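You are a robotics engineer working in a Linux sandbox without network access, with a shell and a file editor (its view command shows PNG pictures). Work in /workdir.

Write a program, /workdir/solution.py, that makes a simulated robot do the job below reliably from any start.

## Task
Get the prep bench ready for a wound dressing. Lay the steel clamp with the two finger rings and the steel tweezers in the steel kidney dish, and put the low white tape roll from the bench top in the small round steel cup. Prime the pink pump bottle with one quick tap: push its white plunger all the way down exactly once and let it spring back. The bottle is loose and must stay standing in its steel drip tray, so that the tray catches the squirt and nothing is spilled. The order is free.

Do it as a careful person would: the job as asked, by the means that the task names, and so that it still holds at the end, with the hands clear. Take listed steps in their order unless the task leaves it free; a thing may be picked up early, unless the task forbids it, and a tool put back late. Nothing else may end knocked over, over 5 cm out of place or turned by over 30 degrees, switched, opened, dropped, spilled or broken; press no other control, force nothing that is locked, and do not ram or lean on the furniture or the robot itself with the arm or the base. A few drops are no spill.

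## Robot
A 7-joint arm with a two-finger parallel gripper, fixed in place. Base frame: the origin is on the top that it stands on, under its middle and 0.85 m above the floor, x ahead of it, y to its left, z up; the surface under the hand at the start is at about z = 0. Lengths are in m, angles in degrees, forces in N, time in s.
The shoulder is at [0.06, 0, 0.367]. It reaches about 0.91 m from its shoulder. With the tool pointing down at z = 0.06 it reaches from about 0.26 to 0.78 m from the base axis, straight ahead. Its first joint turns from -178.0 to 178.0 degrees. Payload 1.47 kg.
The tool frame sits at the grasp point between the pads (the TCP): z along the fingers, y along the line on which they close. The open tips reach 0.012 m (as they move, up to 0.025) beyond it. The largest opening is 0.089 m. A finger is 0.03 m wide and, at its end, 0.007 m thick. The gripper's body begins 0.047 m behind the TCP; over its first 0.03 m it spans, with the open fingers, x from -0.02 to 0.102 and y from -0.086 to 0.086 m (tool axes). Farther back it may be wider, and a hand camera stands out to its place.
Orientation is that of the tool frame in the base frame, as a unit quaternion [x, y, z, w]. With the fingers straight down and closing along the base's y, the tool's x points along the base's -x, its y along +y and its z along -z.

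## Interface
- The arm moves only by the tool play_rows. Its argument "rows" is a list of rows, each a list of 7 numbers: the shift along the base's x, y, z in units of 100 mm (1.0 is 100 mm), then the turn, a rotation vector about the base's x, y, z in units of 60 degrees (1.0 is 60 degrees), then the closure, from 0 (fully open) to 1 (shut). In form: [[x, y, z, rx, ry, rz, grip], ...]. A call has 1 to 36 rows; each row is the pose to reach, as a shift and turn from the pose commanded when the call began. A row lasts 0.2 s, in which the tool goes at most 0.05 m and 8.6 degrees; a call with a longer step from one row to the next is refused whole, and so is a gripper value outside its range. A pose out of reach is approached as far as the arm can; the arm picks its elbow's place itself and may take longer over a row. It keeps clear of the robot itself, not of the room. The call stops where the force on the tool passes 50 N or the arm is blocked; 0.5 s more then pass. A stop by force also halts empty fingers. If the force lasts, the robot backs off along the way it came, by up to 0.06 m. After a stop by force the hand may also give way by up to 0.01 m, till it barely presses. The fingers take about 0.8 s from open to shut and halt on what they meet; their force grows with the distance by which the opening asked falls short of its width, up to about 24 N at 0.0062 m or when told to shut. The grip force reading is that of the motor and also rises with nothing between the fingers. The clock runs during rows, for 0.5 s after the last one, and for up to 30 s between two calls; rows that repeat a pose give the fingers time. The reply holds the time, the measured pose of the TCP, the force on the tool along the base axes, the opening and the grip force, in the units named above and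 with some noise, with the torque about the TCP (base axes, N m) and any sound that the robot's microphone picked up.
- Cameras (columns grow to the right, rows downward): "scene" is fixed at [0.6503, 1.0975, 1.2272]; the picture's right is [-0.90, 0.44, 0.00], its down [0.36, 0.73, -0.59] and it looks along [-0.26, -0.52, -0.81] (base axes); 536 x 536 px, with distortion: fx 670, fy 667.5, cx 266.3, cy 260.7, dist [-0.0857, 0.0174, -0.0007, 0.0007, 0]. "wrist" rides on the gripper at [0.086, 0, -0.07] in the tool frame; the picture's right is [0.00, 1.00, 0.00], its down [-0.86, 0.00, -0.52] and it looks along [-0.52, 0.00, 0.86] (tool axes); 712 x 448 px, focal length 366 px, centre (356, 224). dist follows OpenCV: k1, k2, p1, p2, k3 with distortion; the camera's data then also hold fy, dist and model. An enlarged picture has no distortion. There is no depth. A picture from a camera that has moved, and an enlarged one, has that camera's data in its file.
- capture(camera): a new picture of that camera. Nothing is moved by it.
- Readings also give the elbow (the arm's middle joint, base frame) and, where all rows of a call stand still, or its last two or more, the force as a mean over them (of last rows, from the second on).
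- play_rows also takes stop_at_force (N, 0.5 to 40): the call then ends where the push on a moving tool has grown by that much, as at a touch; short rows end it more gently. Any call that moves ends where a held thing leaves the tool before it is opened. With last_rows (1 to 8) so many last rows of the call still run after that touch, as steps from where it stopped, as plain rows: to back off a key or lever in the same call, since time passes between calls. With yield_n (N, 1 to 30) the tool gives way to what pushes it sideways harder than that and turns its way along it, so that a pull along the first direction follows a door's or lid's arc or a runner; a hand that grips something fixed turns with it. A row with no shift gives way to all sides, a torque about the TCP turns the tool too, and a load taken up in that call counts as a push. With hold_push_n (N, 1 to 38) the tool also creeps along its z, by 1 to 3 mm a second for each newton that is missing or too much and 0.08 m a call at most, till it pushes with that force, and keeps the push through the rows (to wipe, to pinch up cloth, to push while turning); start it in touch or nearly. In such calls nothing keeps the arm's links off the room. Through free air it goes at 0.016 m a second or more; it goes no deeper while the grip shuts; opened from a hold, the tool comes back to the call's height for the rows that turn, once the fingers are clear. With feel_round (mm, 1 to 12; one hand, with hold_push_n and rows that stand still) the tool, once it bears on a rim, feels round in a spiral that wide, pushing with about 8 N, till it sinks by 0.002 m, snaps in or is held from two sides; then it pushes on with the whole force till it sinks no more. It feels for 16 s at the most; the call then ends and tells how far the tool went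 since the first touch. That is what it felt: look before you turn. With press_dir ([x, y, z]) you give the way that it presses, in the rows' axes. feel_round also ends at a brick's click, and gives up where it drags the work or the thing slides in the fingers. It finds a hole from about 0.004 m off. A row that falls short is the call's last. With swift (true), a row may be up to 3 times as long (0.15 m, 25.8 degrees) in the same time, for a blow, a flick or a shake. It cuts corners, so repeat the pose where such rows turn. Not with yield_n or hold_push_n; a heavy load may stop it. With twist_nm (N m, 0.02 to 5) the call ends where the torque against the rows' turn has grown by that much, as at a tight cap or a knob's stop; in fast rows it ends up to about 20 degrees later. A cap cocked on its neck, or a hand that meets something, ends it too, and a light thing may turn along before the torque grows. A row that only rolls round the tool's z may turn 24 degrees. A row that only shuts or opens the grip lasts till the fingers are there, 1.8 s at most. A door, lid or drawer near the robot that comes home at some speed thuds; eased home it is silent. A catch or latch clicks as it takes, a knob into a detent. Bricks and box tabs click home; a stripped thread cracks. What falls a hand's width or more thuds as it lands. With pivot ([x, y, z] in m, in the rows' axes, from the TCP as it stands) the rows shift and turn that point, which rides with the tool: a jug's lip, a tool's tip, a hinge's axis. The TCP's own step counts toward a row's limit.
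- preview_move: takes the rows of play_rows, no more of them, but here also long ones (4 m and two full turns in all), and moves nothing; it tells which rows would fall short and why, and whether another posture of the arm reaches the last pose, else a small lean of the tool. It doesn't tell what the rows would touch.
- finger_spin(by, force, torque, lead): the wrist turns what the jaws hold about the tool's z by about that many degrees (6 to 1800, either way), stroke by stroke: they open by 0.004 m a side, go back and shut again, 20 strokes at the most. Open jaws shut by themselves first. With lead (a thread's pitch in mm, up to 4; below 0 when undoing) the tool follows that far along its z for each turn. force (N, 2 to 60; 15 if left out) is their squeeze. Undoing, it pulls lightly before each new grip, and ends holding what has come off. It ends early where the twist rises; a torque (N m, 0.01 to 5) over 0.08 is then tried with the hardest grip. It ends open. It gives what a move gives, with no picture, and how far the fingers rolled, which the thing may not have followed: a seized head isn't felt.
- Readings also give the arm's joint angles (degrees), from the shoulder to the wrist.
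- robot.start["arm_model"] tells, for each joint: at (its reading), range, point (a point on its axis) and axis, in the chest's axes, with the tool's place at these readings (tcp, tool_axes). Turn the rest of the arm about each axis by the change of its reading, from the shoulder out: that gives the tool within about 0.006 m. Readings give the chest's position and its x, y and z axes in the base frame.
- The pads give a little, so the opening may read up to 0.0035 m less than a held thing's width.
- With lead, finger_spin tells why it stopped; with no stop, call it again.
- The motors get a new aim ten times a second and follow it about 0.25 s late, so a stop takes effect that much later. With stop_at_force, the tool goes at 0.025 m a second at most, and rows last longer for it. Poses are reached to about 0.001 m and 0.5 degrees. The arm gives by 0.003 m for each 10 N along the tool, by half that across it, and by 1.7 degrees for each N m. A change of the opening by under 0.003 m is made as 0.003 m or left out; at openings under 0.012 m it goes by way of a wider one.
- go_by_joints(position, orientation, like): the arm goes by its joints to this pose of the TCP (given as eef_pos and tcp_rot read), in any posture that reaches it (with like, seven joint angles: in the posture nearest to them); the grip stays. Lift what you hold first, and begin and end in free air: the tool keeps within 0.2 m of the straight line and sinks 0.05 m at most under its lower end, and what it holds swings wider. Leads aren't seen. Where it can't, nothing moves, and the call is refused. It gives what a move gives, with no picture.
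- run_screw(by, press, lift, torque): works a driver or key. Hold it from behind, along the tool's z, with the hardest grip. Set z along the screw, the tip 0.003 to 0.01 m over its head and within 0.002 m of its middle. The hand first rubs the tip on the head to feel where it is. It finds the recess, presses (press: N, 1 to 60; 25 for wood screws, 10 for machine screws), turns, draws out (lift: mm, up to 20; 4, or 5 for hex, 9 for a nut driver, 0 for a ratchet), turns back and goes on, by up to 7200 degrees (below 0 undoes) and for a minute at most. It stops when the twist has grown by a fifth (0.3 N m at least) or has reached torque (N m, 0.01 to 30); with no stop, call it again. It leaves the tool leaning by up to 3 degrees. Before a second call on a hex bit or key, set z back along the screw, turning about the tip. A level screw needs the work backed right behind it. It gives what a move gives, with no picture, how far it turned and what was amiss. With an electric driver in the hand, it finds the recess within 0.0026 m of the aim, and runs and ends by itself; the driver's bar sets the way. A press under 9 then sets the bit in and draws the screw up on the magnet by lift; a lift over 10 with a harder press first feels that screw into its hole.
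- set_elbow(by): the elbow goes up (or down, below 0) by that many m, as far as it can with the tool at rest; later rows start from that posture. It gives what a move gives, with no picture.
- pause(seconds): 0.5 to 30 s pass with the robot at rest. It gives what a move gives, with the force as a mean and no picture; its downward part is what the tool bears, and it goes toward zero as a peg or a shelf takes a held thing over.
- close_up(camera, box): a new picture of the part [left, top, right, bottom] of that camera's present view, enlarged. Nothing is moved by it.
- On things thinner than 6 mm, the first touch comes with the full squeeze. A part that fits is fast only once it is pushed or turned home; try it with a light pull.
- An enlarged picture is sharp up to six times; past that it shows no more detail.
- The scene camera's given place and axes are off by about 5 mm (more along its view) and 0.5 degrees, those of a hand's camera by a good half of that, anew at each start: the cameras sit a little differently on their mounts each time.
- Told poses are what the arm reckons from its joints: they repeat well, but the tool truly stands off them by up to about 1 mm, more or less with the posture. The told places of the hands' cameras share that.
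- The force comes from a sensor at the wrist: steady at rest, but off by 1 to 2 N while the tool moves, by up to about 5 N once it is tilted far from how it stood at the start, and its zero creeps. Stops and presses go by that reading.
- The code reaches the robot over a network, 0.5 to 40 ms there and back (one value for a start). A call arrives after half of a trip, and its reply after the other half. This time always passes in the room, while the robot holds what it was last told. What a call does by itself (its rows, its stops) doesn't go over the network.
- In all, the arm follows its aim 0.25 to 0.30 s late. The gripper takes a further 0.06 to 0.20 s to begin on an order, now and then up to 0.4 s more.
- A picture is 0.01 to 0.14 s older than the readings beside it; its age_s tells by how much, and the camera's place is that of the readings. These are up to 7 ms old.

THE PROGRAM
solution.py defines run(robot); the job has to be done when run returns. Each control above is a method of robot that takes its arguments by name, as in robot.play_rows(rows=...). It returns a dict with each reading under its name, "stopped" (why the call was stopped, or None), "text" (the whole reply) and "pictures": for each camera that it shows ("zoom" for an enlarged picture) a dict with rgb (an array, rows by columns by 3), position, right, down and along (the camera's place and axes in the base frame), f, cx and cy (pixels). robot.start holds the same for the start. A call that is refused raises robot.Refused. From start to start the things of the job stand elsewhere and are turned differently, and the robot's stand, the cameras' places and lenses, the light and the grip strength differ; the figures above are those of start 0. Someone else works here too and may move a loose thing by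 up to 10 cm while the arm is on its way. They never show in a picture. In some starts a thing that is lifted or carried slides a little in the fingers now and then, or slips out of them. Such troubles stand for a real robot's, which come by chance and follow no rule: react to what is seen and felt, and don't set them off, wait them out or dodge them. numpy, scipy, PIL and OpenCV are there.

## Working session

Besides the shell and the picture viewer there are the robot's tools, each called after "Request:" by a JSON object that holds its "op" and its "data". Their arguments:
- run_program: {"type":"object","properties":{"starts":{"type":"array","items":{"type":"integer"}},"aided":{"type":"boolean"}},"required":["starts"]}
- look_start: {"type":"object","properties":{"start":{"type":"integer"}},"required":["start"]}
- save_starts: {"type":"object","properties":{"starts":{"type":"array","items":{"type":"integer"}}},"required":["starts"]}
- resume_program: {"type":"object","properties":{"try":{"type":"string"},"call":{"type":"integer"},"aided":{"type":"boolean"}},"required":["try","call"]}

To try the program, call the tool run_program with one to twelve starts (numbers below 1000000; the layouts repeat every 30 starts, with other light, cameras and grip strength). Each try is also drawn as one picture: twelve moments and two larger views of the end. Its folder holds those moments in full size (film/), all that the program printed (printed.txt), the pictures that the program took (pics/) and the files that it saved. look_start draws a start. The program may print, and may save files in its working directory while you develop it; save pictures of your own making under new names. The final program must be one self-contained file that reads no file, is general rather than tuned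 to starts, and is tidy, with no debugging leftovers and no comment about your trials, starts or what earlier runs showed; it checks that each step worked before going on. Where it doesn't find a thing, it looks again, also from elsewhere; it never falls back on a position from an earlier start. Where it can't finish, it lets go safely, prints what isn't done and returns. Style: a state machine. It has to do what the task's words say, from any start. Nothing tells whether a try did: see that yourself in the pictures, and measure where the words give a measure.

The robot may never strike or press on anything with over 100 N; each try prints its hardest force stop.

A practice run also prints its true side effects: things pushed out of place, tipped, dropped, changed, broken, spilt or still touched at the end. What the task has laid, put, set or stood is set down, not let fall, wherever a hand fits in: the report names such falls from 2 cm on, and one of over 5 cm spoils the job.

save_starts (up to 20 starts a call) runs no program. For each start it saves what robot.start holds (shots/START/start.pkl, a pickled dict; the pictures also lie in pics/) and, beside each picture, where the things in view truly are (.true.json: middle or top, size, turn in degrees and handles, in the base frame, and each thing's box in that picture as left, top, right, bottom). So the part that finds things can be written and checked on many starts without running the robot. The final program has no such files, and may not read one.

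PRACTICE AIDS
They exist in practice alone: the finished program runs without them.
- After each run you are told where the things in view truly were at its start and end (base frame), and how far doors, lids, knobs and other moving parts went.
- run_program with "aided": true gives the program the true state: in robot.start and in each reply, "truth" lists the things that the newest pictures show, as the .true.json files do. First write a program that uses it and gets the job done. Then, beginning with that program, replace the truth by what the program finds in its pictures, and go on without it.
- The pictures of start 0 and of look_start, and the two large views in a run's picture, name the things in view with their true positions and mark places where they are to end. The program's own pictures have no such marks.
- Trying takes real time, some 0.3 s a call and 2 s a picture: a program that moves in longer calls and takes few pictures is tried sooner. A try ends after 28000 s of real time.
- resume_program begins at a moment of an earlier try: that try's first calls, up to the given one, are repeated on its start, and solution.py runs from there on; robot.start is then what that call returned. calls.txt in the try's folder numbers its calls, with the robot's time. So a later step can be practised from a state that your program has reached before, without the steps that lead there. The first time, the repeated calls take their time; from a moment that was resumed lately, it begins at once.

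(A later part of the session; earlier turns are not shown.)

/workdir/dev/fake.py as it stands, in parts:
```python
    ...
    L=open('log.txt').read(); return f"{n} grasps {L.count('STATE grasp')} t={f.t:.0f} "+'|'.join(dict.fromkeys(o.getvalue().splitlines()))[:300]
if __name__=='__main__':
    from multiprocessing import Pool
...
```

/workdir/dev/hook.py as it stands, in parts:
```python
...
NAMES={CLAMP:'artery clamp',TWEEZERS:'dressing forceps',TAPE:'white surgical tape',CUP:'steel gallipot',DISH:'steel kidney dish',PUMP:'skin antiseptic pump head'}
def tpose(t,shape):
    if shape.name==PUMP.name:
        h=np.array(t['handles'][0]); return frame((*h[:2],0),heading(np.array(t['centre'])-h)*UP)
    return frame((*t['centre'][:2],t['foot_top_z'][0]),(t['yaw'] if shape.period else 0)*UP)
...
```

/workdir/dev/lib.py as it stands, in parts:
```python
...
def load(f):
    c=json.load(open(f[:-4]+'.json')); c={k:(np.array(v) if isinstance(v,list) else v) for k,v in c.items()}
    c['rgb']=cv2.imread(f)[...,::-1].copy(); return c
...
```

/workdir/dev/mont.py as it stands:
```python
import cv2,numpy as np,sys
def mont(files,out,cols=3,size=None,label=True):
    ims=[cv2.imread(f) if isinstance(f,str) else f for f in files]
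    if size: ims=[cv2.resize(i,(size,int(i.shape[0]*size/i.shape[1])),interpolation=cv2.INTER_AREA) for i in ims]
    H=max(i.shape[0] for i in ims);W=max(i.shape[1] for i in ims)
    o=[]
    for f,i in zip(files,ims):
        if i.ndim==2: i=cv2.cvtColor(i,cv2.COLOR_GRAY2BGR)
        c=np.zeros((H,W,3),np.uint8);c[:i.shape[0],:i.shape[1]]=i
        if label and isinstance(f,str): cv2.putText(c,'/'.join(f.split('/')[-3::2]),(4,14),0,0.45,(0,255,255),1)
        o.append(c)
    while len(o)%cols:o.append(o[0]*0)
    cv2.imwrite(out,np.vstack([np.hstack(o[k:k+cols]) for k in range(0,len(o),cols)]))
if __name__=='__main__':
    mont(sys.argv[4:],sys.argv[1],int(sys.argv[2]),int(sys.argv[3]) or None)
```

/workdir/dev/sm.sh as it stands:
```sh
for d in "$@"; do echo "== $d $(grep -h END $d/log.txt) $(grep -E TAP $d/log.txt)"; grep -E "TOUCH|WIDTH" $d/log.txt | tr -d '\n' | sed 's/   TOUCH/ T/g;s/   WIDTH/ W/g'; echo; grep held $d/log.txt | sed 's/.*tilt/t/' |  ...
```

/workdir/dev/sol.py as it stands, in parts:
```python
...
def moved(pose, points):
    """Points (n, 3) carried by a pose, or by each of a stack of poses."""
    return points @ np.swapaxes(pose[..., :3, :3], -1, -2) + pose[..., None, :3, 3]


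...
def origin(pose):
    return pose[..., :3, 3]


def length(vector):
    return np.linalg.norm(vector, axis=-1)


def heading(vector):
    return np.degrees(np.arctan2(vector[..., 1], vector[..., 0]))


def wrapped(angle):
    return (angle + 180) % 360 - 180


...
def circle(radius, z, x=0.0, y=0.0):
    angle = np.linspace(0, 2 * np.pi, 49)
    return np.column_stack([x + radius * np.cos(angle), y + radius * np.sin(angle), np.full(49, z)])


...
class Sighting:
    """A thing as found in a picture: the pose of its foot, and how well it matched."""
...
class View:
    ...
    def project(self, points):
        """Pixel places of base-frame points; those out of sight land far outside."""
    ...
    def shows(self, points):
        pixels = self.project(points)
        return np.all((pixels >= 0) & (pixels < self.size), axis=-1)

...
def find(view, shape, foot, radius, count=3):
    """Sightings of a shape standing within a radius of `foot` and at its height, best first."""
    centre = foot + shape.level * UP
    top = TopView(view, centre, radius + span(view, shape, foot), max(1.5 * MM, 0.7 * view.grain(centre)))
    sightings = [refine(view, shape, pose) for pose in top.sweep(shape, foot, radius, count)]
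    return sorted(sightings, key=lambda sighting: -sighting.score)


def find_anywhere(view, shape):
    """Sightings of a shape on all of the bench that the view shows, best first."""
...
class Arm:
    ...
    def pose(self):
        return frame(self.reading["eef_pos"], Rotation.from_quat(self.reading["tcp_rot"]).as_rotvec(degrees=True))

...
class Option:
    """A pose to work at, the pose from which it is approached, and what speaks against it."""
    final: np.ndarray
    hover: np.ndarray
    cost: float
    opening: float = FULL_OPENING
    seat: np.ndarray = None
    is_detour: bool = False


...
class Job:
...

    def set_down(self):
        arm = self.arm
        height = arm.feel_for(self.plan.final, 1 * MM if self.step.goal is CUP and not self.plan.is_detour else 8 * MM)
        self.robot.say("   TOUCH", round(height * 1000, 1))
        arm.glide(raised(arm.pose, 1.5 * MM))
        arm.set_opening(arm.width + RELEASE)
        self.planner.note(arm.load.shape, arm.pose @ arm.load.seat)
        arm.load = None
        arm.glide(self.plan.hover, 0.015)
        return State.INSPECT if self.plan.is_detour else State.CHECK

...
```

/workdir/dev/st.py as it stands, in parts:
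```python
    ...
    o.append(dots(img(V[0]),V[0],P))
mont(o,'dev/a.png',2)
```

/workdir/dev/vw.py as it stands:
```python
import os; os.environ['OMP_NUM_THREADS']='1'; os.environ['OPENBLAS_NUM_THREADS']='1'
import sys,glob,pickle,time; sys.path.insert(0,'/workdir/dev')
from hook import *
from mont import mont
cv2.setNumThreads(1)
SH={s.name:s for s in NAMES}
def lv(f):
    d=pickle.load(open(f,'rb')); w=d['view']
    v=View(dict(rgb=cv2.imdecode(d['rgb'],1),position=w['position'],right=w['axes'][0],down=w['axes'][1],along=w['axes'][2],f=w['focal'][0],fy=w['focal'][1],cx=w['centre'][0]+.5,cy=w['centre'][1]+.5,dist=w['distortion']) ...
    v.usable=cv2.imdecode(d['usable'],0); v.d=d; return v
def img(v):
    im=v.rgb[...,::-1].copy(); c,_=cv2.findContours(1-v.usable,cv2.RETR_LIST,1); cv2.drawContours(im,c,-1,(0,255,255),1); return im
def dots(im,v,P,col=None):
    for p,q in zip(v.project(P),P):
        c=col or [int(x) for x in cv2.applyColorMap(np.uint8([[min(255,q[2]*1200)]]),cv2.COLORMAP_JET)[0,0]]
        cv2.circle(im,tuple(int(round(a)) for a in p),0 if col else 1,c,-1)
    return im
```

Request:
{"op": "run_program", "data": {"starts": [11,12,13,16,17], "aided": true}}

```text
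start 11: the program ran to its end; ended at 153 s after 148 calls; force stops 0; side effects: none; picture: runs/013_start11/film.png
truly, at the start (base frame, m): artery clamp middle [0.189, 0.189, 0.003], turned -35.0 degrees; steel kidney dish middle [0.268, 0.5, 0.019], turned 51.0 degrees; dressing forceps middle [0.427, 0.272, 0.004], turned -139.0 degrees; white surgical tape middle [0.405, 0.473, 0.013], turned -81.0 degrees; steel gallipot middle [0.083, 0.563, 0.021], turned -44.0 degrees; skin antiseptic pump head middle [0.623, 0.566, 0.188], slid to -0.0 (shut 0.0, open 0.018); chlorhexidine bottle middle [-0.018, 0.691, 0.595], turned 42.0 degrees; one percent lidocaine vial middle [0.134, 0.361, 0.03], turned 55.0 degrees; electrode box middle [-0.11, 0.612, 0.585], turned 44.0 degrees; two percent lidocaine vial middle [0.049, 0.346, 0.03], turned 35.0 degrees; vortex speed dial middle [0.019, 0.479, 0.046], turned to 0.0 degrees (shut 0.0, open 200.0); saline tank lid middle [0.058, 0.782, 0.323], turned to -0.0 degrees (shut 0.0, open 105.0); vortex mixer switch middle [-0.022, 0.444, 0.046], turned to -7.0 degrees (shut -7.0, open 7.0)
truly, at the end (base frame, m): artery clamp middle [0.268, 0.512, 0.013], turned 56.0 degrees; steel kidney dish middle [0.268, 0.498, 0.019], turned 51.0 degrees; dressing forceps middle [0.27, 0.497, 0.007], turned -128.0 degrees; white surgical tape middle [0.084, 0.562, 0.017], turned -109.0 degrees; steel gallipot middle [0.083, 0.563, 0.021], turned -45.0 degrees; skin antiseptic pump head middle [0.623, 0.566, 0.188], slid to -0.0 (shut 0.0, open 0.018); saline tank lid middle [0.058, 0.782, 0.323], turned to -0.0 degrees (shut 0.0, open 105.0); dosing pump volume dial middle [0.011, 0.69, 0.1], turned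 to 0.0 degrees (shut 0.0, open 240.0); vortex speed dial middle [0.019, 0.479, 0.046], turned to 0.0 degrees (shut 0.0, open 200.0); vortex mixer middle [-0.053, 0.52, 0.062], turned 45.0 degrees; vortex mixer switch middle [-0.022, 0.444, 0.046], turned to -7.0 degrees (shut -7.0, open 7.0); dosing pump start key middle [0.162, 0.75, 0.14], slid to -0.0 (shut 0.0, open 0.004); saline dosing pump middle [0.131, 0.715, 0.16], turned 45.0 degrees; chlorhexidine bottle middle [-0.018, 0.691, 0.595], turned 42.0 degrees; two percent lidocaine vial middle [0.049, 0.346, 0.03], turned 35.0 degrees; one percent lidocaine vial middle [0.134, 0.361, 0.03], turned 55.0 degrees
truly, parts that move: skin antiseptic pump head slides from 0 (shut) to 18 (open) mm: -0 at the start, -0 to 16.1 on the way, -0 at the end; vortex speed dial turns from 0 (shut) to 200 (open) degrees: 0 at the start, 0 to 0 on the way, 0 at the end; saline tank lid turns from 0 (shut) to 105 (open) degrees: -0 at the start, -0 to -0 on the way, -0 at the end; vortex mixer switch turns from -7 (shut) to 7 (open) degrees: -7 at the start, -7 to -7 on the way, -7 at the end; dosing pump start key slides from 0 (shut) to 4 (open) mm: -0 at the start, -0 to -0 on the way, -0 at the end; top drug drawer slides from 0 (shut) to 400 (open) mm: 0 at the start, 0 to 0 on the way, 0 at the end; analyser run key slides from 0 (shut) to 4 (open) mm: -0 at the start, -0 to -0 on the way, -0 at the end; middle drug drawer slides from 0 (shut) to 400 (open) mm: 0 at the start, 0 to 0 on the way, 0 at the end

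start 12: the program ran to its end; ended at 186 s after 167 calls; force stops 0; side effects: none; picture: runs/013_start12/film.png
truly, at the start (base frame, m): artery clamp middle [0.212, -0.051, 0.003], turned 169.0 degrees; steel kidney dish middle [0.6, -0.313, 0.019], turned 121.0 degrees; dressing forceps middle [0.329, -0.315, 0.004], turned -104.0 degrees; white surgical tape middle [0.228, -0.28, 0.013], turned -21.0 degrees; steel gallipot middle [0.479, -0.151, 0.021], turned 20.0 degrees; skin antiseptic pump head middle [0.566, -0.552, 0.188], slid to -0.0 (shut 0.0, open 0.018); beige surgical tape middle [0.368, -0.453, 0.013], turned -135.0 degrees
truly, at the end (base frame, m): artery clamp middle [0.588, -0.309, 0.013], turned 126.0 degrees; steel kidney dish middle [0.601, -0.313, 0.019], turned 121.0 degrees; dressing forceps middle [0.604, -0.31, 0.007], turned -60.0 degrees; white surgical tape middle [0.479, -0.151, 0.017], turned -19.0 degrees; steel gallipot middle [0.479, -0.151, 0.021], turned 20.0 degrees; skin antiseptic pump head middle [0.566, -0.552, 0.188], slid to -0.0 (shut 0.0, open 0.018); one percent lidocaine vial middle [0.361, -0.064, 0.03], turned -35.0 degrees; vortex speed dial middle [0.479, 0.052, 0.046], turned to 0.0 degrees (shut 0.0, open 200.0); two percent lidocaine vial middle [0.346, 0.021, 0.03], turned -55.0 degrees; vortex mixer switch middle [0.444, 0.093, 0.046], turned to -7.0 degrees (shut -7.0, open 7.0); vortex mixer middle [0.52, 0.124, 0.062], turned -45.0 degrees; dosing pump volume dial middle [0.69, 0.06, 0.1], turned to 0.0 degrees (shut 0.0, open 240.0); cefazolin vial middle [0.262, 0.064, 0.029], turned -45.0 degrees; saline dosing pump middle [0.715, -0.06, 0.16], turned -45.0 degrees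; beige surgical tape middle [0.368, -0.453, 0.013], turned -135.0 degrees; analyser run key middle [0.343, 0.209, 0.055], slid to -0.0 (shut 0.0, open 0.004)
truly, parts that move: skin antiseptic pump head slides from 0 (shut) to 18 (open) mm: -0 at the start, -0 to 18 on the way, -0 at the end; dosing pump volume dial turns from 0 (shut) to 240 (open) degrees: 0 at the start, 0 to 0 on the way, 0 at the end; vortex speed dial turns from 0 (shut) to 200 (open) degrees: 0 at the start, 0 to 0 on the way, 0 at the end; dosing pump start key slides from 0 (shut) to 4 (open) mm: -0 at the start, -0 to -0 on the way, -0 at the end; vortex mixer switch turns from -7 (shut) to 7 (open) degrees: -7 at the start, -7 to -7 on the way, -7 at the end; top dressing drawer slides from 0 (shut) to 400 (open) mm: 0 at the start, 0 to 0 on the way, 0 at the end; top drug drawer slides from 0 (shut) to 400 (open) mm: 0 at the start, 0 to 0 on the way, 0 at the end; analyser run key slides from 0 (shut) to 4 (open) mm: -0 at the start, -0 to -0 on the way, -0 at the end
setback State.GRASP the fingers shut on nothing

start 13: the program ran to its end; ended at 214 s after 186 calls; force stops 0; side effects: none; picture: runs/013_start13/film.png
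truly, at the start (base frame, m): artery clamp middle [0.197, -0.006, 0.003], turned -119.0 degrees; steel kidney dish middle [0.728, 0.255, 0.019], turned 96.0 degrees; dressing forceps middle [0.389, 0.098, 0.004], turned -33.0 degrees; white surgical tape middle [0.364, 0.015, 0.013], turned -84.0 degrees; steel gallipot middle [0.312, 0.314, 0.021], turned -49.0 degrees; skin antiseptic pump head middle [0.791, 0.01, 0.188], slid to -0.0 (shut 0.0, open 0.018)
truly, at the end (base frame, m): artery clamp middle [0.72, 0.263, 0.012], turned 105.0 degrees; steel kidney dish middle [0.732, 0.253, 0.019], turned 98.0 degrees; dressing forceps middle [0.735, 0.255, 0.007], turned -82.0 degrees; white surgical tape middle [0.312, 0.313, 0.017], turned 128.0 degrees; steel gallipot middle [0.312, 0.314, 0.021], turned -49.0 degrees; skin antiseptic pump head middle [0.791, 0.01, 0.188], slid to -0.0 (shut 0.0, open 0.018); vortex speed dial middle [0.302, 0.375, 0.046], turned to 0.0 degrees (shut 0.0, open 200.0); vortex mixer switch middle [0.248, 0.379, 0.046], turned to -7.0 degrees (shut -7.0, open 7.0); two percent lidocaine vial middle [0.23, 0.26, 0.03], turned -10.0 degrees; one percent lidocaine vial middle [0.3, 0.21, 0.03], turned 10.0 degrees; vortex mixer middle [0.28, 0.455, 0.062], turned 0.0 degrees; cefazolin vial middle [0.14, 0.23, 0.029], turned 0.0 degrees; analyser run key middle [0.095, 0.39, 0.055], slid to -0.0 (shut 0.0, open 0.004); blood count analyser middle [0.05, 0.485, 0.125], turned 0.0 degrees; saline tank lid middle [0.544, 0.562, 0.323], turned to -0.0 degrees (shut 0.0, open 105.0); electrode box middle [0.305, 0.561, 0.585], turned -1.0 degrees
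truly, parts that move: skin antiseptic pump head slides from 0 (shut) to 18 (open) mm: -0 at the start, -0 to 18 on the way, -0 at the end; dosing pump start key slides from 0 (shut) to 4 (open) mm: -0 at the start, -0 to -0 on the way, -0 at the end; saline tank lid turns from 0 (shut) to 105 (open) degrees: -0 at the start, -0 to -0 on the way, -0 at the end; vortex speed dial turns from 0 (shut) to 200 (open) degrees: 0 at the start, 0 to 0 on the way, 0 at the end; label printer lid turns from 0 (shut) to 100 (open) degrees: -0 at the start, -0 to -0 on the way, -0 at the end; label print key slides from 0 (shut) to 4 (open) mm: -0 at the start, -0 to -0 on the way, -0 at the end; dermatoscope button slides from 0 (shut) to 4 (open) mm: -0 at the start, -0 to -0 on the way, -0 at the end; vortex mixer switch turns from -7 (shut) to 7 (open) degrees: -7 at the start, -7 to -7 on the way, -7 at the end
setback State.GRASP the fingers shut on nothing

start 16: the program ran to its end; ended at 213 s after 204 calls; force stops 1, the hardest at 50 N; side effects: none; picture: runs/013_start16/film.png
truly, at the start (base frame, m): artery clamp middle [0.112, 0.151, 0.003], turned 113.0 degrees; steel kidney dish middle [0.351, 0.555, 0.019], turned -104.0 degrees; dressing forceps middle [0.341, 0.289, 0.004], turned 107.0 degrees; white surgical tape middle [0.215, 0.334, 0.013], turned -55.0 degrees; steel gallipot middle [0.208, 0.443, 0.021], turned 57.0 degrees; skin antiseptic pump head middle [0.587, 0.531, 0.188], slid to -0.0 (shut 0.0, open 0.018)
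truly, at the end (base frame, m): artery clamp middle [0.109, 0.152, 0.003], turned 103.0 degrees; steel kidney dish middle [0.35, 0.556, 0.019], turned -104.0 degrees; dressing forceps middle [0.346, 0.556, 0.007], turned 76.0 degrees; white surgical tape middle [0.208, 0.443, 0.017], turned -133.0 degrees; steel gallipot middle [0.208, 0.443, 0.021], turned 57.0 degrees; skin antiseptic pump head middle [0.587, 0.531, 0.188], slid to -0.0 (shut 0.0, open 0.018); one percent lidocaine vial middle [0.099, 0.325, 0.03], turned 55.0 degrees; vortex speed dial middle [-0.017, 0.443, 0.046], turned to 0.0 degrees (shut 0.0, open 200.0); two percent lidocaine vial middle [0.014, 0.311, 0.03], turned 35.0 degrees; dosing pump start key middle [0.127, 0.715, 0.14], slid to -0.0 (shut 0.0, open 0.004); vortex mixer switch middle [-0.058, 0.408, 0.046], turned to -7.0 degrees (shut -7.0, open 7.0); saline tank lid middle [0.022, 0.747, 0.323], turned to -0.0 degrees (shut 0.0, open 105.0); dosing pump volume dial middle [-0.025, 0.654, 0.1], turned to 0.0 degrees (shut 0.0, open 240.0); vortex mixer middle [-0.089, 0.484, 0.062], turned 45.0 degrees; cefazolin vial middle [-0.028, 0.226, 0.029], turned 45.0 degrees; saline dosing pump middle [0.096, 0.679, 0.16], turned 45.0 degrees
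truly, parts that move: skin antiseptic pump head slides from 0 (shut) to 18 (open) mm: -0 at the start, -0 to 18 on the way, -0 at the end; dosing pump start key slides from 0 (shut) to 4 (open) mm: -0 at the start, -0 to -0 on the way, -0 at the end; dermatoscope button slides from 0 (shut) to 4 (open) mm: -0 at the start, -0 to -0 on the way, -0 at the end; saline tank lid turns from 0 (shut) to 105 (open) degrees: -0 at the start, -0 to -0 on the way, -0 at the end; vortex speed dial turns from 0 (shut) to 200 (open) degrees: 0 at the start, 0 to 0 on the way, 0 at the end; top drug drawer slides from 0 (shut) to 400 (open) mm: 0 at the start, 0 to 0 on the way, 0 at the end; top dressing drawer slides from 0 (shut) to 400 (open) mm: 0 at the start, 0 to 0 on the way, 0 at the end; vortex mixer switch turns from -7 (shut) to 7 (open) degrees: -7 at the start, -7 to -7 on the way, -7 at the end
setback State.GRASP stopped in row 3: the held thing left the tool; the commanded pose is now the measured one
setback State.GRASP stopped in row 3: the held thing left the tool; the commanded pose is now the measured one
setback State.GRASP stopped in row 2: the force on the tool passed its limit at 50 N (the readings are from after the stop); the commanded pose is now the measured one
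setback State.GRASP stopped in row 3: the held thing left the tool; the commanded pose is now the measured one
Not done: clamp stopped in row 3: the held thing left the tool; the commanded pose is now the measured one

start 17: the program ran to its end; ended at 166 s after 145 calls; force stops 0; side effects: none; picture: runs/013_start17/film.png
truly, at the start (base frame, m): artery clamp middle [0.193, 0.214, 0.003], turned 33.0 degrees; steel kidney dish middle [0.285, 0.593, 0.019], turned 47.0 degrees; dressing forceps middle [0.097, 0.269, 0.004], turned -116.0 degrees; white surgical tape middle [0.318, 0.489, 0.013], turned 162.0 degrees; steel gallipot middle [-0.004, 0.431, 0.021], turned 57.0 degrees; skin antiseptic pump head middle [0.552, 0.566, 0.188], slid to -0.0 (shut 0.0, open 0.018); chlorhexidine bottle middle [-0.089, 0.691, 0.595], turned 42.0 degrees; one percent lidocaine vial middle [0.064, 0.361, 0.03], turned 55.0 degrees; two percent lidocaine vial middle [-0.021, 0.346, 0.03], turned 35.0 degrees; vortex speed dial middle [-0.052, 0.479, 0.046], turned to 0.0 degrees (shut 0.0, open 200.0); vortex mixer switch middle [-0.093, 0.444, 0.046], turned to -7.0 degrees (shut -7.0, open 7.0); saline tank lid middle [-0.013, 0.782, 0.323], turned to -0.0 degrees (shut 0.0, open 105.0); cefazolin vial middle [-0.064, 0.262, 0.029], turned 45.0 degrees
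truly, at the end (base frame, m): artery clamp middle [0.28, 0.606, 0.012], turned 56.0 degrees; steel kidney dish middle [0.285, 0.592, 0.019], turned 47.0 degrees; dressing forceps middle [0.288, 0.589, 0.007], turned 47.0 degrees; white surgical tape middle [-0.002, 0.431, 0.017], turned -160.0 degrees; steel gallipot middle [-0.003, 0.431, 0.021], turned 57.0 degrees; skin antiseptic pump head middle [0.552, 0.566, 0.188], slid to -0.0 (shut 0.0, open 0.018); vortex speed dial middle [-0.052, 0.479, 0.046], turned to 0.0 degrees (shut 0.0, open 200.0); vortex mixer switch middle [-0.093, 0.444, 0.046], turned to -7.0 degrees (shut -7.0, open 7.0); two percent lidocaine vial middle [-0.021, 0.346, 0.03], turned 35.0 degrees; one percent lidocaine vial middle [0.064, 0.361, 0.03], turned 55.0 degrees; vortex mixer middle [-0.124, 0.52, 0.062], turned 45.0 degrees; cefazolin vial middle [-0.064, 0.262, 0.029], turned 45.0 degrees; analyser run key middle [-0.209, 0.343, 0.055], slid to -0.0 (shut 0.0, open 0.004); blood count analyser middle [-0.308, 0.378, 0.125], turned 45.0 degrees; saline tank lid middle [-0.013, 0.782, 0.323], turned to -0.0 degrees (shut 0.0, open 105.0); dosing pump start key middle [0.092, 0.75, 0.14], slid to -0.0 (shut 0.0, open 0.004)
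truly, parts that move: skin antiseptic pump head slides from 0 (shut) to 18 (open) mm: -0 at the start, -0 to 16 on the way, -0 at the end; vortex speed dial turns from 0 (shut) to 200 (open) degrees: 0 at the start, 0 to 0 on the way, 0 at the end; vortex mixer switch turns from -7 (shut) to 7 (open) degrees: -7 at the start, -7 to -7 on the way, -7 at the end; saline tank lid turns from 0 (shut) to 105 (open) degrees: -0 at the start, -0 to -0 on the way, -0 at the end; dosing pump start key slides from 0 (shut) to 4 (open) mm: -0 at the start, -0 to -0 on the way, -0 at the end; dermatoscope button slides from 0 (shut) to 4 (open) mm: -0 at the start, -0 to -0 on the way, -0 at the end; analyser run key slides from 0 (shut) to 4 (open) mm: -0 at the start, -0 to -0 on the way, -0 at the end; top drug drawer slides from 0 (shut) to 400 (open) mm: 0 at the start, 0 to 0 on the way, 0 at the end
```

```bash
cd /workdir && sh dev/sm.sh runs/013_*
```

```text
== runs/013_start11 END 152.5 cpu 13    TAP [  0.3  -0.3 -17.3] 26.3 2
 T -0.9 W 0.0147 T -0.1 T 0.2 W 0.0145 T 9.2 T -inf W 0.0444 T -inf
t 0 cz 2.9;t 1 cz 3.1;t 0 cz 0.7;t 0 cz 1.0;t 1 cz 12.6;t 0 cz 11.9;
== runs/013_start12 END 185.9 cpu 14    TAP [ -0.3   0.3 -18.9] 28.8 0
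 T 0.4 W 0.0148 T 1.8 T 0.4 W 0.0152 T 8.5 T -inf W 0.0 T -inf W 0.0448 T -inf
t 1 cz 1.8;t 0 cz 1.1;t 0 cz 1.3;t 1 cz 1.6;t 1 cz 12.8;t 0 cz 12.9;
SETBACK grasp white tape roll the fingers shut on nothing
inspect    TRUTH white surgical tape [0.228, -0.28, 0.013] -> [0.259, -0.204, 0.013] -23.0 0
== runs/013_start13 END 214.1 cpu 16    TAP [ -0.9   0.4 -19.1] 29.8 0
 T 0.2 W 0.0148 T 1.0 T 0.2 W 0.0211 T 9.8 T -inf W 0.0 T -inf W 0.0445 T -inf
t 0 cz 2.0;t 1 cz 2.7;t 0 cz -0.2;t 1 cz 0.1;t 1 cz 11.6;t 1 cz 11.6;
SETBACK grasp white tape roll the fingers shut on nothing
inspect    TRUTH white surgical tape [0.364, 0.015, 0.013] -> [0.45, -0.037, 0.013] -84.0 0
== runs/013_start16 END 213.4 cpu 16    TAP [ -0.    0.1 -19.6] 28.5 0
 T -0.3 W 0.0148 T 1.0 T 0.1 W 0.0252 T 0.2 W 0.0252 T 0.0 W 0.0252 T 0.1 W 0.026 T -inf W 0.0449 T -inf
t 1 cz 2.5;t 1 cz 1.9;  play_rows n=5 t=69.7 p=[0.1684, 0.1074, 0.0538] F=[-0.2, 0.1, 0.2] w=0.0 q=[34, 11, -1, 167, 28, 32, 2] stopped in row 3: the held thing left the tool; the commanded pose is now the measured one ;SETBACK grasp clamp stopped in row 3: the held thing left the tool; the commanded pose is now the measured one;  play_rows n=5 t=97.6 p=[0.1645, 0.1086, 0.0537] F=[-0.4, -0.2, 0.0] w=0.0 q=[45, 11, -11, 167, 37, 33, -1] stopped in row 3: the held thing left the tool; the commanded pose is now the measured one ;SETBACK grasp clamp stopped in row 3: the held thing left the tool; the commanded pose is now the measured one;  play_rows n=5 t=152.8 p=[0.1637, 0.1122, 0.0555] F=[0.0, -0.2, 0.4] w=0.0 q=[67, 20, -33, 160, 43, 47, -9] stopped in row 3: the held thing left the tool; the commanded pose is now the measured one ;SETBACK grasp clamp stopped in row 3: the held thing left the tool; the commanded pose is now the measured one;t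 1 cz 12.4;t 1 cz 13.0;
SETBACK grasp clamp stopped in row 3: the held thing left the tool; the commanded pose is now the measured one
inspect    TRUTH artery clamp [0.112, 0.151, 0.003] -> [0.112, 0.156, 0.003] 109.0 0
SETBACK grasp clamp stopped in row 3: the held thing left the tool; the commanded pose is now the measured one
inspect    TRUTH artery clamp [0.112, 0.156, 0.003] -> [0.11, 0.16, 0.003] 108.0 0
SETBACK grasp clamp stopped in row 2: the force on the tool passed its limit at 50 N (the readings are from after the stop); the commanded pose is now
inspect    TRUTH artery clamp [0.11, 0.16, 0.003] -> [0.101, 0.16, 0.003] 109.0 0
SETBACK grasp clamp stopped in row 3: the held thing left the tool; the commanded pose is now the measured one
inspect    TRUTH artery clamp [0.101, 0.16, 0.003] -> [0.109, 0.152, 0.003] 103.0 0
== runs/013_start17 END 166.0 cpu 12    TAP [  0.6  -1.2 -17.4] 27.4 2
 T 0.0 W 0.0148 T 1.0 T -0.1 W 0.0156 T 6.4 T -inf W 0.0436 T -inf
t 0 cz 1.9;t 1 cz 2.2;t 5 cz -0.9;t 15 cz -0.3;  play_rows n=27 t=95.3 p=[0.3032, 0.6241, 0.042] F=[0.0, 0.2, 0.0] w=0.0 q=[-90, -70, 144, 66, 41, 56, -1] stopped in row 15: the held thing left the tool; the commanded pose is now the measured on ;t 0 cz 12.4;t 1 cz 12.7;
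```

```bash
cd /workdir && awk '/STATE grasp clamp/{n++} n==1||n==3' runs/013_start16/log.txt | awk '/STATE grasp/{p=1} /STATE choose/{p=0} p' | cut -c1-140; grep -B1 "STATE grasp clamp" runs/013_start16/log.txt | grep plan; grep -n "" runs/013_start16/calls.txt | sed -n '62,70p' | cut -c1-110
```

```text
STATE grasp clamp
  play_rows n=25 t=66.9 p=[0.1543, 0.1074, 0.0273] F=[-0.1, 0.1, 0.7] w=0.05 q=[32, 19, 4, 166, 38, 25, -4] stopped in row 22: the force on 
   TOUCH 0.1
  play_rows n=1 t=67.7 p=[0.1538, 0.1075, 0.0286] F=[0.3, -0.1, 0.4] w=0.05 q=[32, 19, 4, 166, 37, 25, -4]  
  play_rows n=1 t=68.8 p=[0.1546, 0.1074, 0.03] F=[0.4, 1.2, 4.1] w=0.0252 q=[33, 18, 4, 166, 37, 26, -3]  
   WIDTH 0.0252
  play_rows n=5 t=69.7 p=[0.1684, 0.1074, 0.0538] F=[-0.2, 0.1, 0.2] w=0.0 q=[34, 11, -1, 167, 28, 32, 2] stopped in row 3: the held thing l
SETBACK grasp clamp stopped in row 3: the held thing left the tool; the commanded pose is now the measured one
STATE recover clamp
   note clamp [0.168 0.107 0.   ] 0 err [ 56.4 -43.6   0. ] -113 view 19
  play_rows n=4 t=71.0 p=[0.1988, 0.1086, 0.1063] F=[-0.3, 0.1, 0.0] w=0.0 q=[32, -2, -5, 164, 16, 46, 10]  
STATE grasp clamp
  play_rows n=25 t=122.1 p=[0.1474, 0.1128, 0.0272] F=[0.3, 0.2, 1.4] w=0.05 q=[56, 20, -14, 165, 57, 30, -14] stopped in row 23: the force 
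   TOUCH 0.0
  play_rows n=1 t=122.9 p=[0.1472, 0.1123, 0.0285] F=[-0.3, -0.1, 0.7] w=0.05 q=[57, 20, -14, 166, 56, 31, -13]  
  play_rows n=1 t=124.2 p=[0.1484, 0.113, 0.0301] F=[1.3, 0.0, 4.3] w=0.0252 q=[57, 19, -15, 166, 56, 31, -12]  
   WIDTH 0.0252
  play_rows n=5 t=125.1 p=[0.1508, 0.1127, 0.035] F=[-0.1, -0.3, 0.1] w=0.0 q=[57, 18, -16, 166, 53, 31, -11] stopped in row 2: the force on
SETBACK grasp clamp stopped in row 2: the force on the tool passed its limit at 50 N (the readings are from after the stop); the commanded p
STATE recover clamp
   note clamp [0.151 0.113 0.   ] 0 err [ 40.8 -47.3   0. ] -108 view 33
  play_rows n=4 t=126.5 p=[0.1803, 0.1114, 0.0876] F=[0.2, -0.4, 0.4] w=0.0 q=[57, 1, -28, 167, 24, 40, 8]  
   plan [0.154 0.107 0.027] [  3. -30.  -0.] 28.3
   plan [0.15  0.109 0.027] [ -1. -30.  -0.] 29.4
   plan [0.148 0.112 0.027] [ -2. -30.  -0.] 31.8
   plan [0.143 0.113 0.027] [ -1. -38.  -0.] 38.1
62:62 55.4 s capture
63:63 56.2 s play_rows
64:64 56.2 s capture
65:65 57.0 s preview_move
66:66 60.7 s play_rows
67:67 60.7 s capture
68:68 61.0 s preview_move
69:69 62.0 s play_rows
70:70 66.9 s play_rows
```

```bash
cd /workdir && cat > dev/ev3.py <<'E'
"""evaluate find() on saved views: python3 dev/ev3.py near|far runs-glob [shape prefixes] -> dev/res_<mode>.pkl"""
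from vw import *
import collections
GOAL={CLAMP.name:DISH,TWEEZERS.name:DISH,TAPE.name:CUP}
def jobs(f,d,only):
    st=d['state']; th=SH.get(d['thing'])
    if st in('survey','search'): L=list(NAMES)
    elif st in('inspect','finish','review'): L=list(NAMES)
    elif st in('approach','aim','tap'): L=[th]
    elif st in('carry','set_down'): L=[GOAL[th.name]]
    elif st=='check': L=[GOAL[th.name],th] if th is not PUMP else [th]
    else: L=[]
    return [s for s in L if not only or any(o in s.name for o in only)]
def one(a):
    f,only=a; v=lv(f); d=v.d; out=[]
    for sh in jobs(f,d,only):
        t=d['truth'].get(NAMES[sh])
        if not t: continue
        T=tpose(t,sh); px=v.project(moved(T,sh.points)).astype(int); ins=v.shows(moved(T,sh.points)); vis=v.usable[px[ins,1],px[ins,0]].sum()/len(px)
        far=d['state'] in('survey','search'); inside=sh.name in GOAL and T[2,3]>0.0015 and not far
        if not far and d['state'] in('inspect','finish','review') and (vis<0.95 or length((origin(T)-v.position)[:2])>0.22): continue
        if T[2,3]>0.03: continue
        t0=time.time(); foot=origin(T)*(1,1,0)
        if far: S=sol.find_anywhere(v,sh)
        elif inside: S=sol.find(v,getattr(sh,'laid',sh),foot+(0.008 if sh is CLAMP else 0.004)*UP,0.05)
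        else: S=sol.find(v,sh,foot+(0.02,0.01,0),0.14)
        e=[length((origin(s.pose)-origin(T))[:2]) for s in S]
        ok=[x<(0.04 if far else 0.012) and (sh.period==0 or abs(wrapped((2 if sh is TWEEZERS else 1)*(heading(s.pose[:3,0])-heading(T[:3,0]))))<20) for s,x in zip(S,e)]
        tr=[s for s,o in zip(S,ok) if o]; fa=[s for s,o in zip(S,ok) if not o]
        out.append(dict(f=f,shape=sh.name,cat=('scene' if v.size[0]==v.size[1] else 'wide') if far else ('in-' if inside else '')+d['state'],vis=vis,T=T,true=tr[0] if tr else None,false=fa[0] if fa else None,dt=time.time()-t0))
    return out
def sc(s): return s.score if s else 0
if __name__=='__main__':
    from multiprocessing import Pool
    mode=sys.argv[1]; F=[]
    for r in sorted(glob.glob(sys.argv[2])):
        A=sorted(glob.glob(r+'/views/*.pkl')); I=[f for f in A if 'inspect' in f]
        F+=[f for f in A if 'survey' in f] if mode=='far' else [f for f in A if 'survey' not in f and 'search' not in f and 'inspect' not in f]+I[::3]
    with Pool(2) as p: R=sum(p.map(one,[(f,sys.argv[3:]) for f in F],1),[])
    pickle.dump(R,open(f'dev/res_{mode}.pkl','wb')); G=collections.defaultdict(list)
    for r in R: G[r['shape'],r['cat']].append(r)
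    for k in sorted(G):
        g=G[k]; tr=sorted(sc(r['true']) for r in g if mode!='far' or r['vis']>0.9); fa=sorted((sc(r['false']) for r in g),reverse=True)
        e=[length((origin(r['true'].pose)-origin(r['T']))[:2])*1000 for r in g if r['true']] or [0]
        print(f"{k[0][:9]:9s} {k[1]:10s} n={len(tr):2d} true",*[f'{x:.2f}' for x in tr[:4]],f'med {np.median(tr or [0]):.2f} | false',*[f'{x:.2f}' for x in fa[:3]],f"| err {np.median(e):.1f} {max(e):.1f} {np.mean([r['dt'] for r in g]):.1f}s")
E
cat > dev/ev4.py <<'E'
"""worst cases: python3 dev/ev4.py mode n [shape or cat filters]"""
from ev3 import *
def crop(r,x,col,sz=150):
    v=lv(r['f']); sh=SH[r['shape']]; px=v.project(moved(x.pose,sh.points)); c=px.mean(0); rr=max(22,np.abs(px-c).max()*1.5)
    k=sz/2/rr; M=np.array([[k,0,sz/2-k*c[0]],[0,k,sz/2-k*c[1]]]); im=cv2.warpAffine(cv2.GaussianBlur(img(v),(0,0),max(.3,.4/k)),M,(sz,sz))
    for p in px[::5]: cv2.circle(im,tuple(int(a) for a in np.round((p-c)*k+sz/2)),0,col,-1)
    p=r['f'].split('/'); cv2.putText(im,f"{p[1][9:]}/{p[3][1:7]} {x.score:.2f}",(2,12),0,0.4,col,1); return im
R=pickle.load(open(f'dev/res_{sys.argv[1]}.pkl','rb')); n=int(sys.argv[2]); o=[]
for name in SH:
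    g=[r for r in R if r['shape']==name and all(any(b in r['shape']+r['cat'] for b in a.split(',')) if a[0]!='!' else a[1:] not in r['cat'] for a in sys.argv[3:])]
    if not g: continue
    o+=[crop(r,r['true'] or Sighting(r['T'],0),(0,255,0)) for r in sorted((r for r in g if sys.argv[1]!='far' or r['vis']>.9),key=lambda r:sc(r['true']))[:n]]
    o+=[crop(r,r['false'] or Sighting(r['T'],0),(0,0,255)) for r in sorted(g,key=lambda r:-sc(r['false']))[:n]]
mont(o,'dev/a.png',2*n)
E
time python3 dev/ev3.py near 'runs/0*'
```

```text
clamp     approach   n=20 true 0.00 0.57 0.62 0.63 med 0.70 | false 0.45 0.35 0.35 | err 3.2 5.0 0.4s
clamp     check      n= 5 true 0.00 0.00 0.00 0.00 med 0.00 | false 0.41 0.33 0.16 | err 0.0 0.0 0.3s
clamp     finish     n= 3 true 0.00 0.32 0.45 med 0.32 | false 0.24 0.10 0.09 | err 3.5 4.0 0.3s
clamp     in-check   n= 8 true 0.00 0.00 0.00 0.00 med 0.00 | false 0.14 0.00 0.00 | err 1.9 2.6 0.1s
clamp     in-finish  n= 2 true 0.00 0.34 med 0.17 | false 0.00 0.00 | err 4.1 4.1 0.1s
clamp     in-inspect n= 4 true 0.00 0.00 0.00 0.35 med 0.00 | false 0.20 0.00 0.00 | err 1.4 1.4 0.1s
clamp     inspect    n=33 true 0.00 0.00 0.00 0.00 med 0.70 | false 0.32 0.32 0.32 | err 3.0 9.1 0.3s
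kidney di carry      n=28 true 0.00 0.00 0.00 0.00 med 0.68 | false 0.54 0.53 0.50 | err 3.0 11.0 0.7s
kidney di check      n=27 true 0.54 0.56 0.57 0.57 med 0.65 | false 0.48 0.44 0.33 | err 3.3 11.5 0.7s
kidney di finish     n= 6 true 0.53 0.73 0.79 0.80 med 0.79 | false 0.42 0.26 0.23 | err 2.7 4.1 0.6s
kidney di inspect    n=42 true 0.57 0.59 0.65 0.68 med 0.79 | false 0.39 0.33 0.32 | err 2.5 4.4 0.6s
pump bott aim        n=14 true 0.00 0.00 0.00 0.00 med 0.00 | false 0.45 0.44 0.42 | err 0.0 0.0 0.4s
pump bott finish     n= 5 true 0.74 0.75 0.75 0.79 med 0.75 | false 0.00 0.00 0.00 | err 2.1 3.2 0.4s
pump bott tap        n=14 true 0.00 0.00 0.00 0.00 med 0.00 | false 0.49 0.48 0.35 | err 0.0 0.0 0.4s
steel cup carry      n=14 true 0.48 0.64 0.65 0.67 med 0.69 | false 0.52 0.40 0.33 | err 6.4 10.1 0.1s
steel cup check      n=13 true 0.59 0.60 0.75 0.76 med 0.80 | false 0.57 0.56 0.53 | err 2.1 3.1 0.1s
steel cup finish     n= 7 true 0.77 0.77 0.78 0.81 med 0.81 | false 0.61 0.55 0.44 | err 4.2 5.4 0.1s
steel cup inspect    n=36 true 0.78 0.79 0.81 0.83 med 0.87 | false 0.52 0.52 0.50 | err 2.4 5.3 0.1s
tweezers  approach   n=15 true 0.54 0.61 0.62 0.65 med 0.76 | false 0.61 0.60 0.55 | err 2.6 6.0 0.4s
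tweezers  in-check   n=14 true 0.00 0.00 0.00 0.00 med 0.29 | false 0.70 0.55 0.52 | err 9.2 11.3 0.3s
tweezers  in-finish  n= 6 true 0.00 0.00 0.00 0.00 med 0.00 | false 0.63 0.55 0.53 | err 3.4 3.4 0.2s
tweezers  in-inspect n=31 true 0.00 0.00 0.00 0.00 med 0.00 | false 0.65 0.65 0.64 | err 3.5 9.3 0.2s
tweezers  inspect    n=15 true 0.00 0.42 0.45 0.51 med 0.67 | false 0.67 0.51 0.46 | err 3.1 8.4 0.4s
white tap approach   n=16 true 0.76 0.79 0.80 0.83 med 0.87 | false 0.23 0.19 0.18 | err 1.9 3.4 0.1s
white tap in-check   n=13 true 0.86 0.88 0.89 0.89 med 0.91 | false 0.00 0.00 0.00 | err 2.0 3.5 0.0s
white tap in-finish  n= 7 true 0.87 0.88 0.89 0.90 med 0.90 | false 0.00 0.00 0.00 | err 3.4 5.0 0.0s
white tap inspect    n=47 true 0.83 0.84 0.85 0.85 med 0.92 | false 0.21 0.19 0.17 | err 2.3 7.3 0.0s
real	1m10.632s
user	2m15.851s
sys	0m3.409s
```

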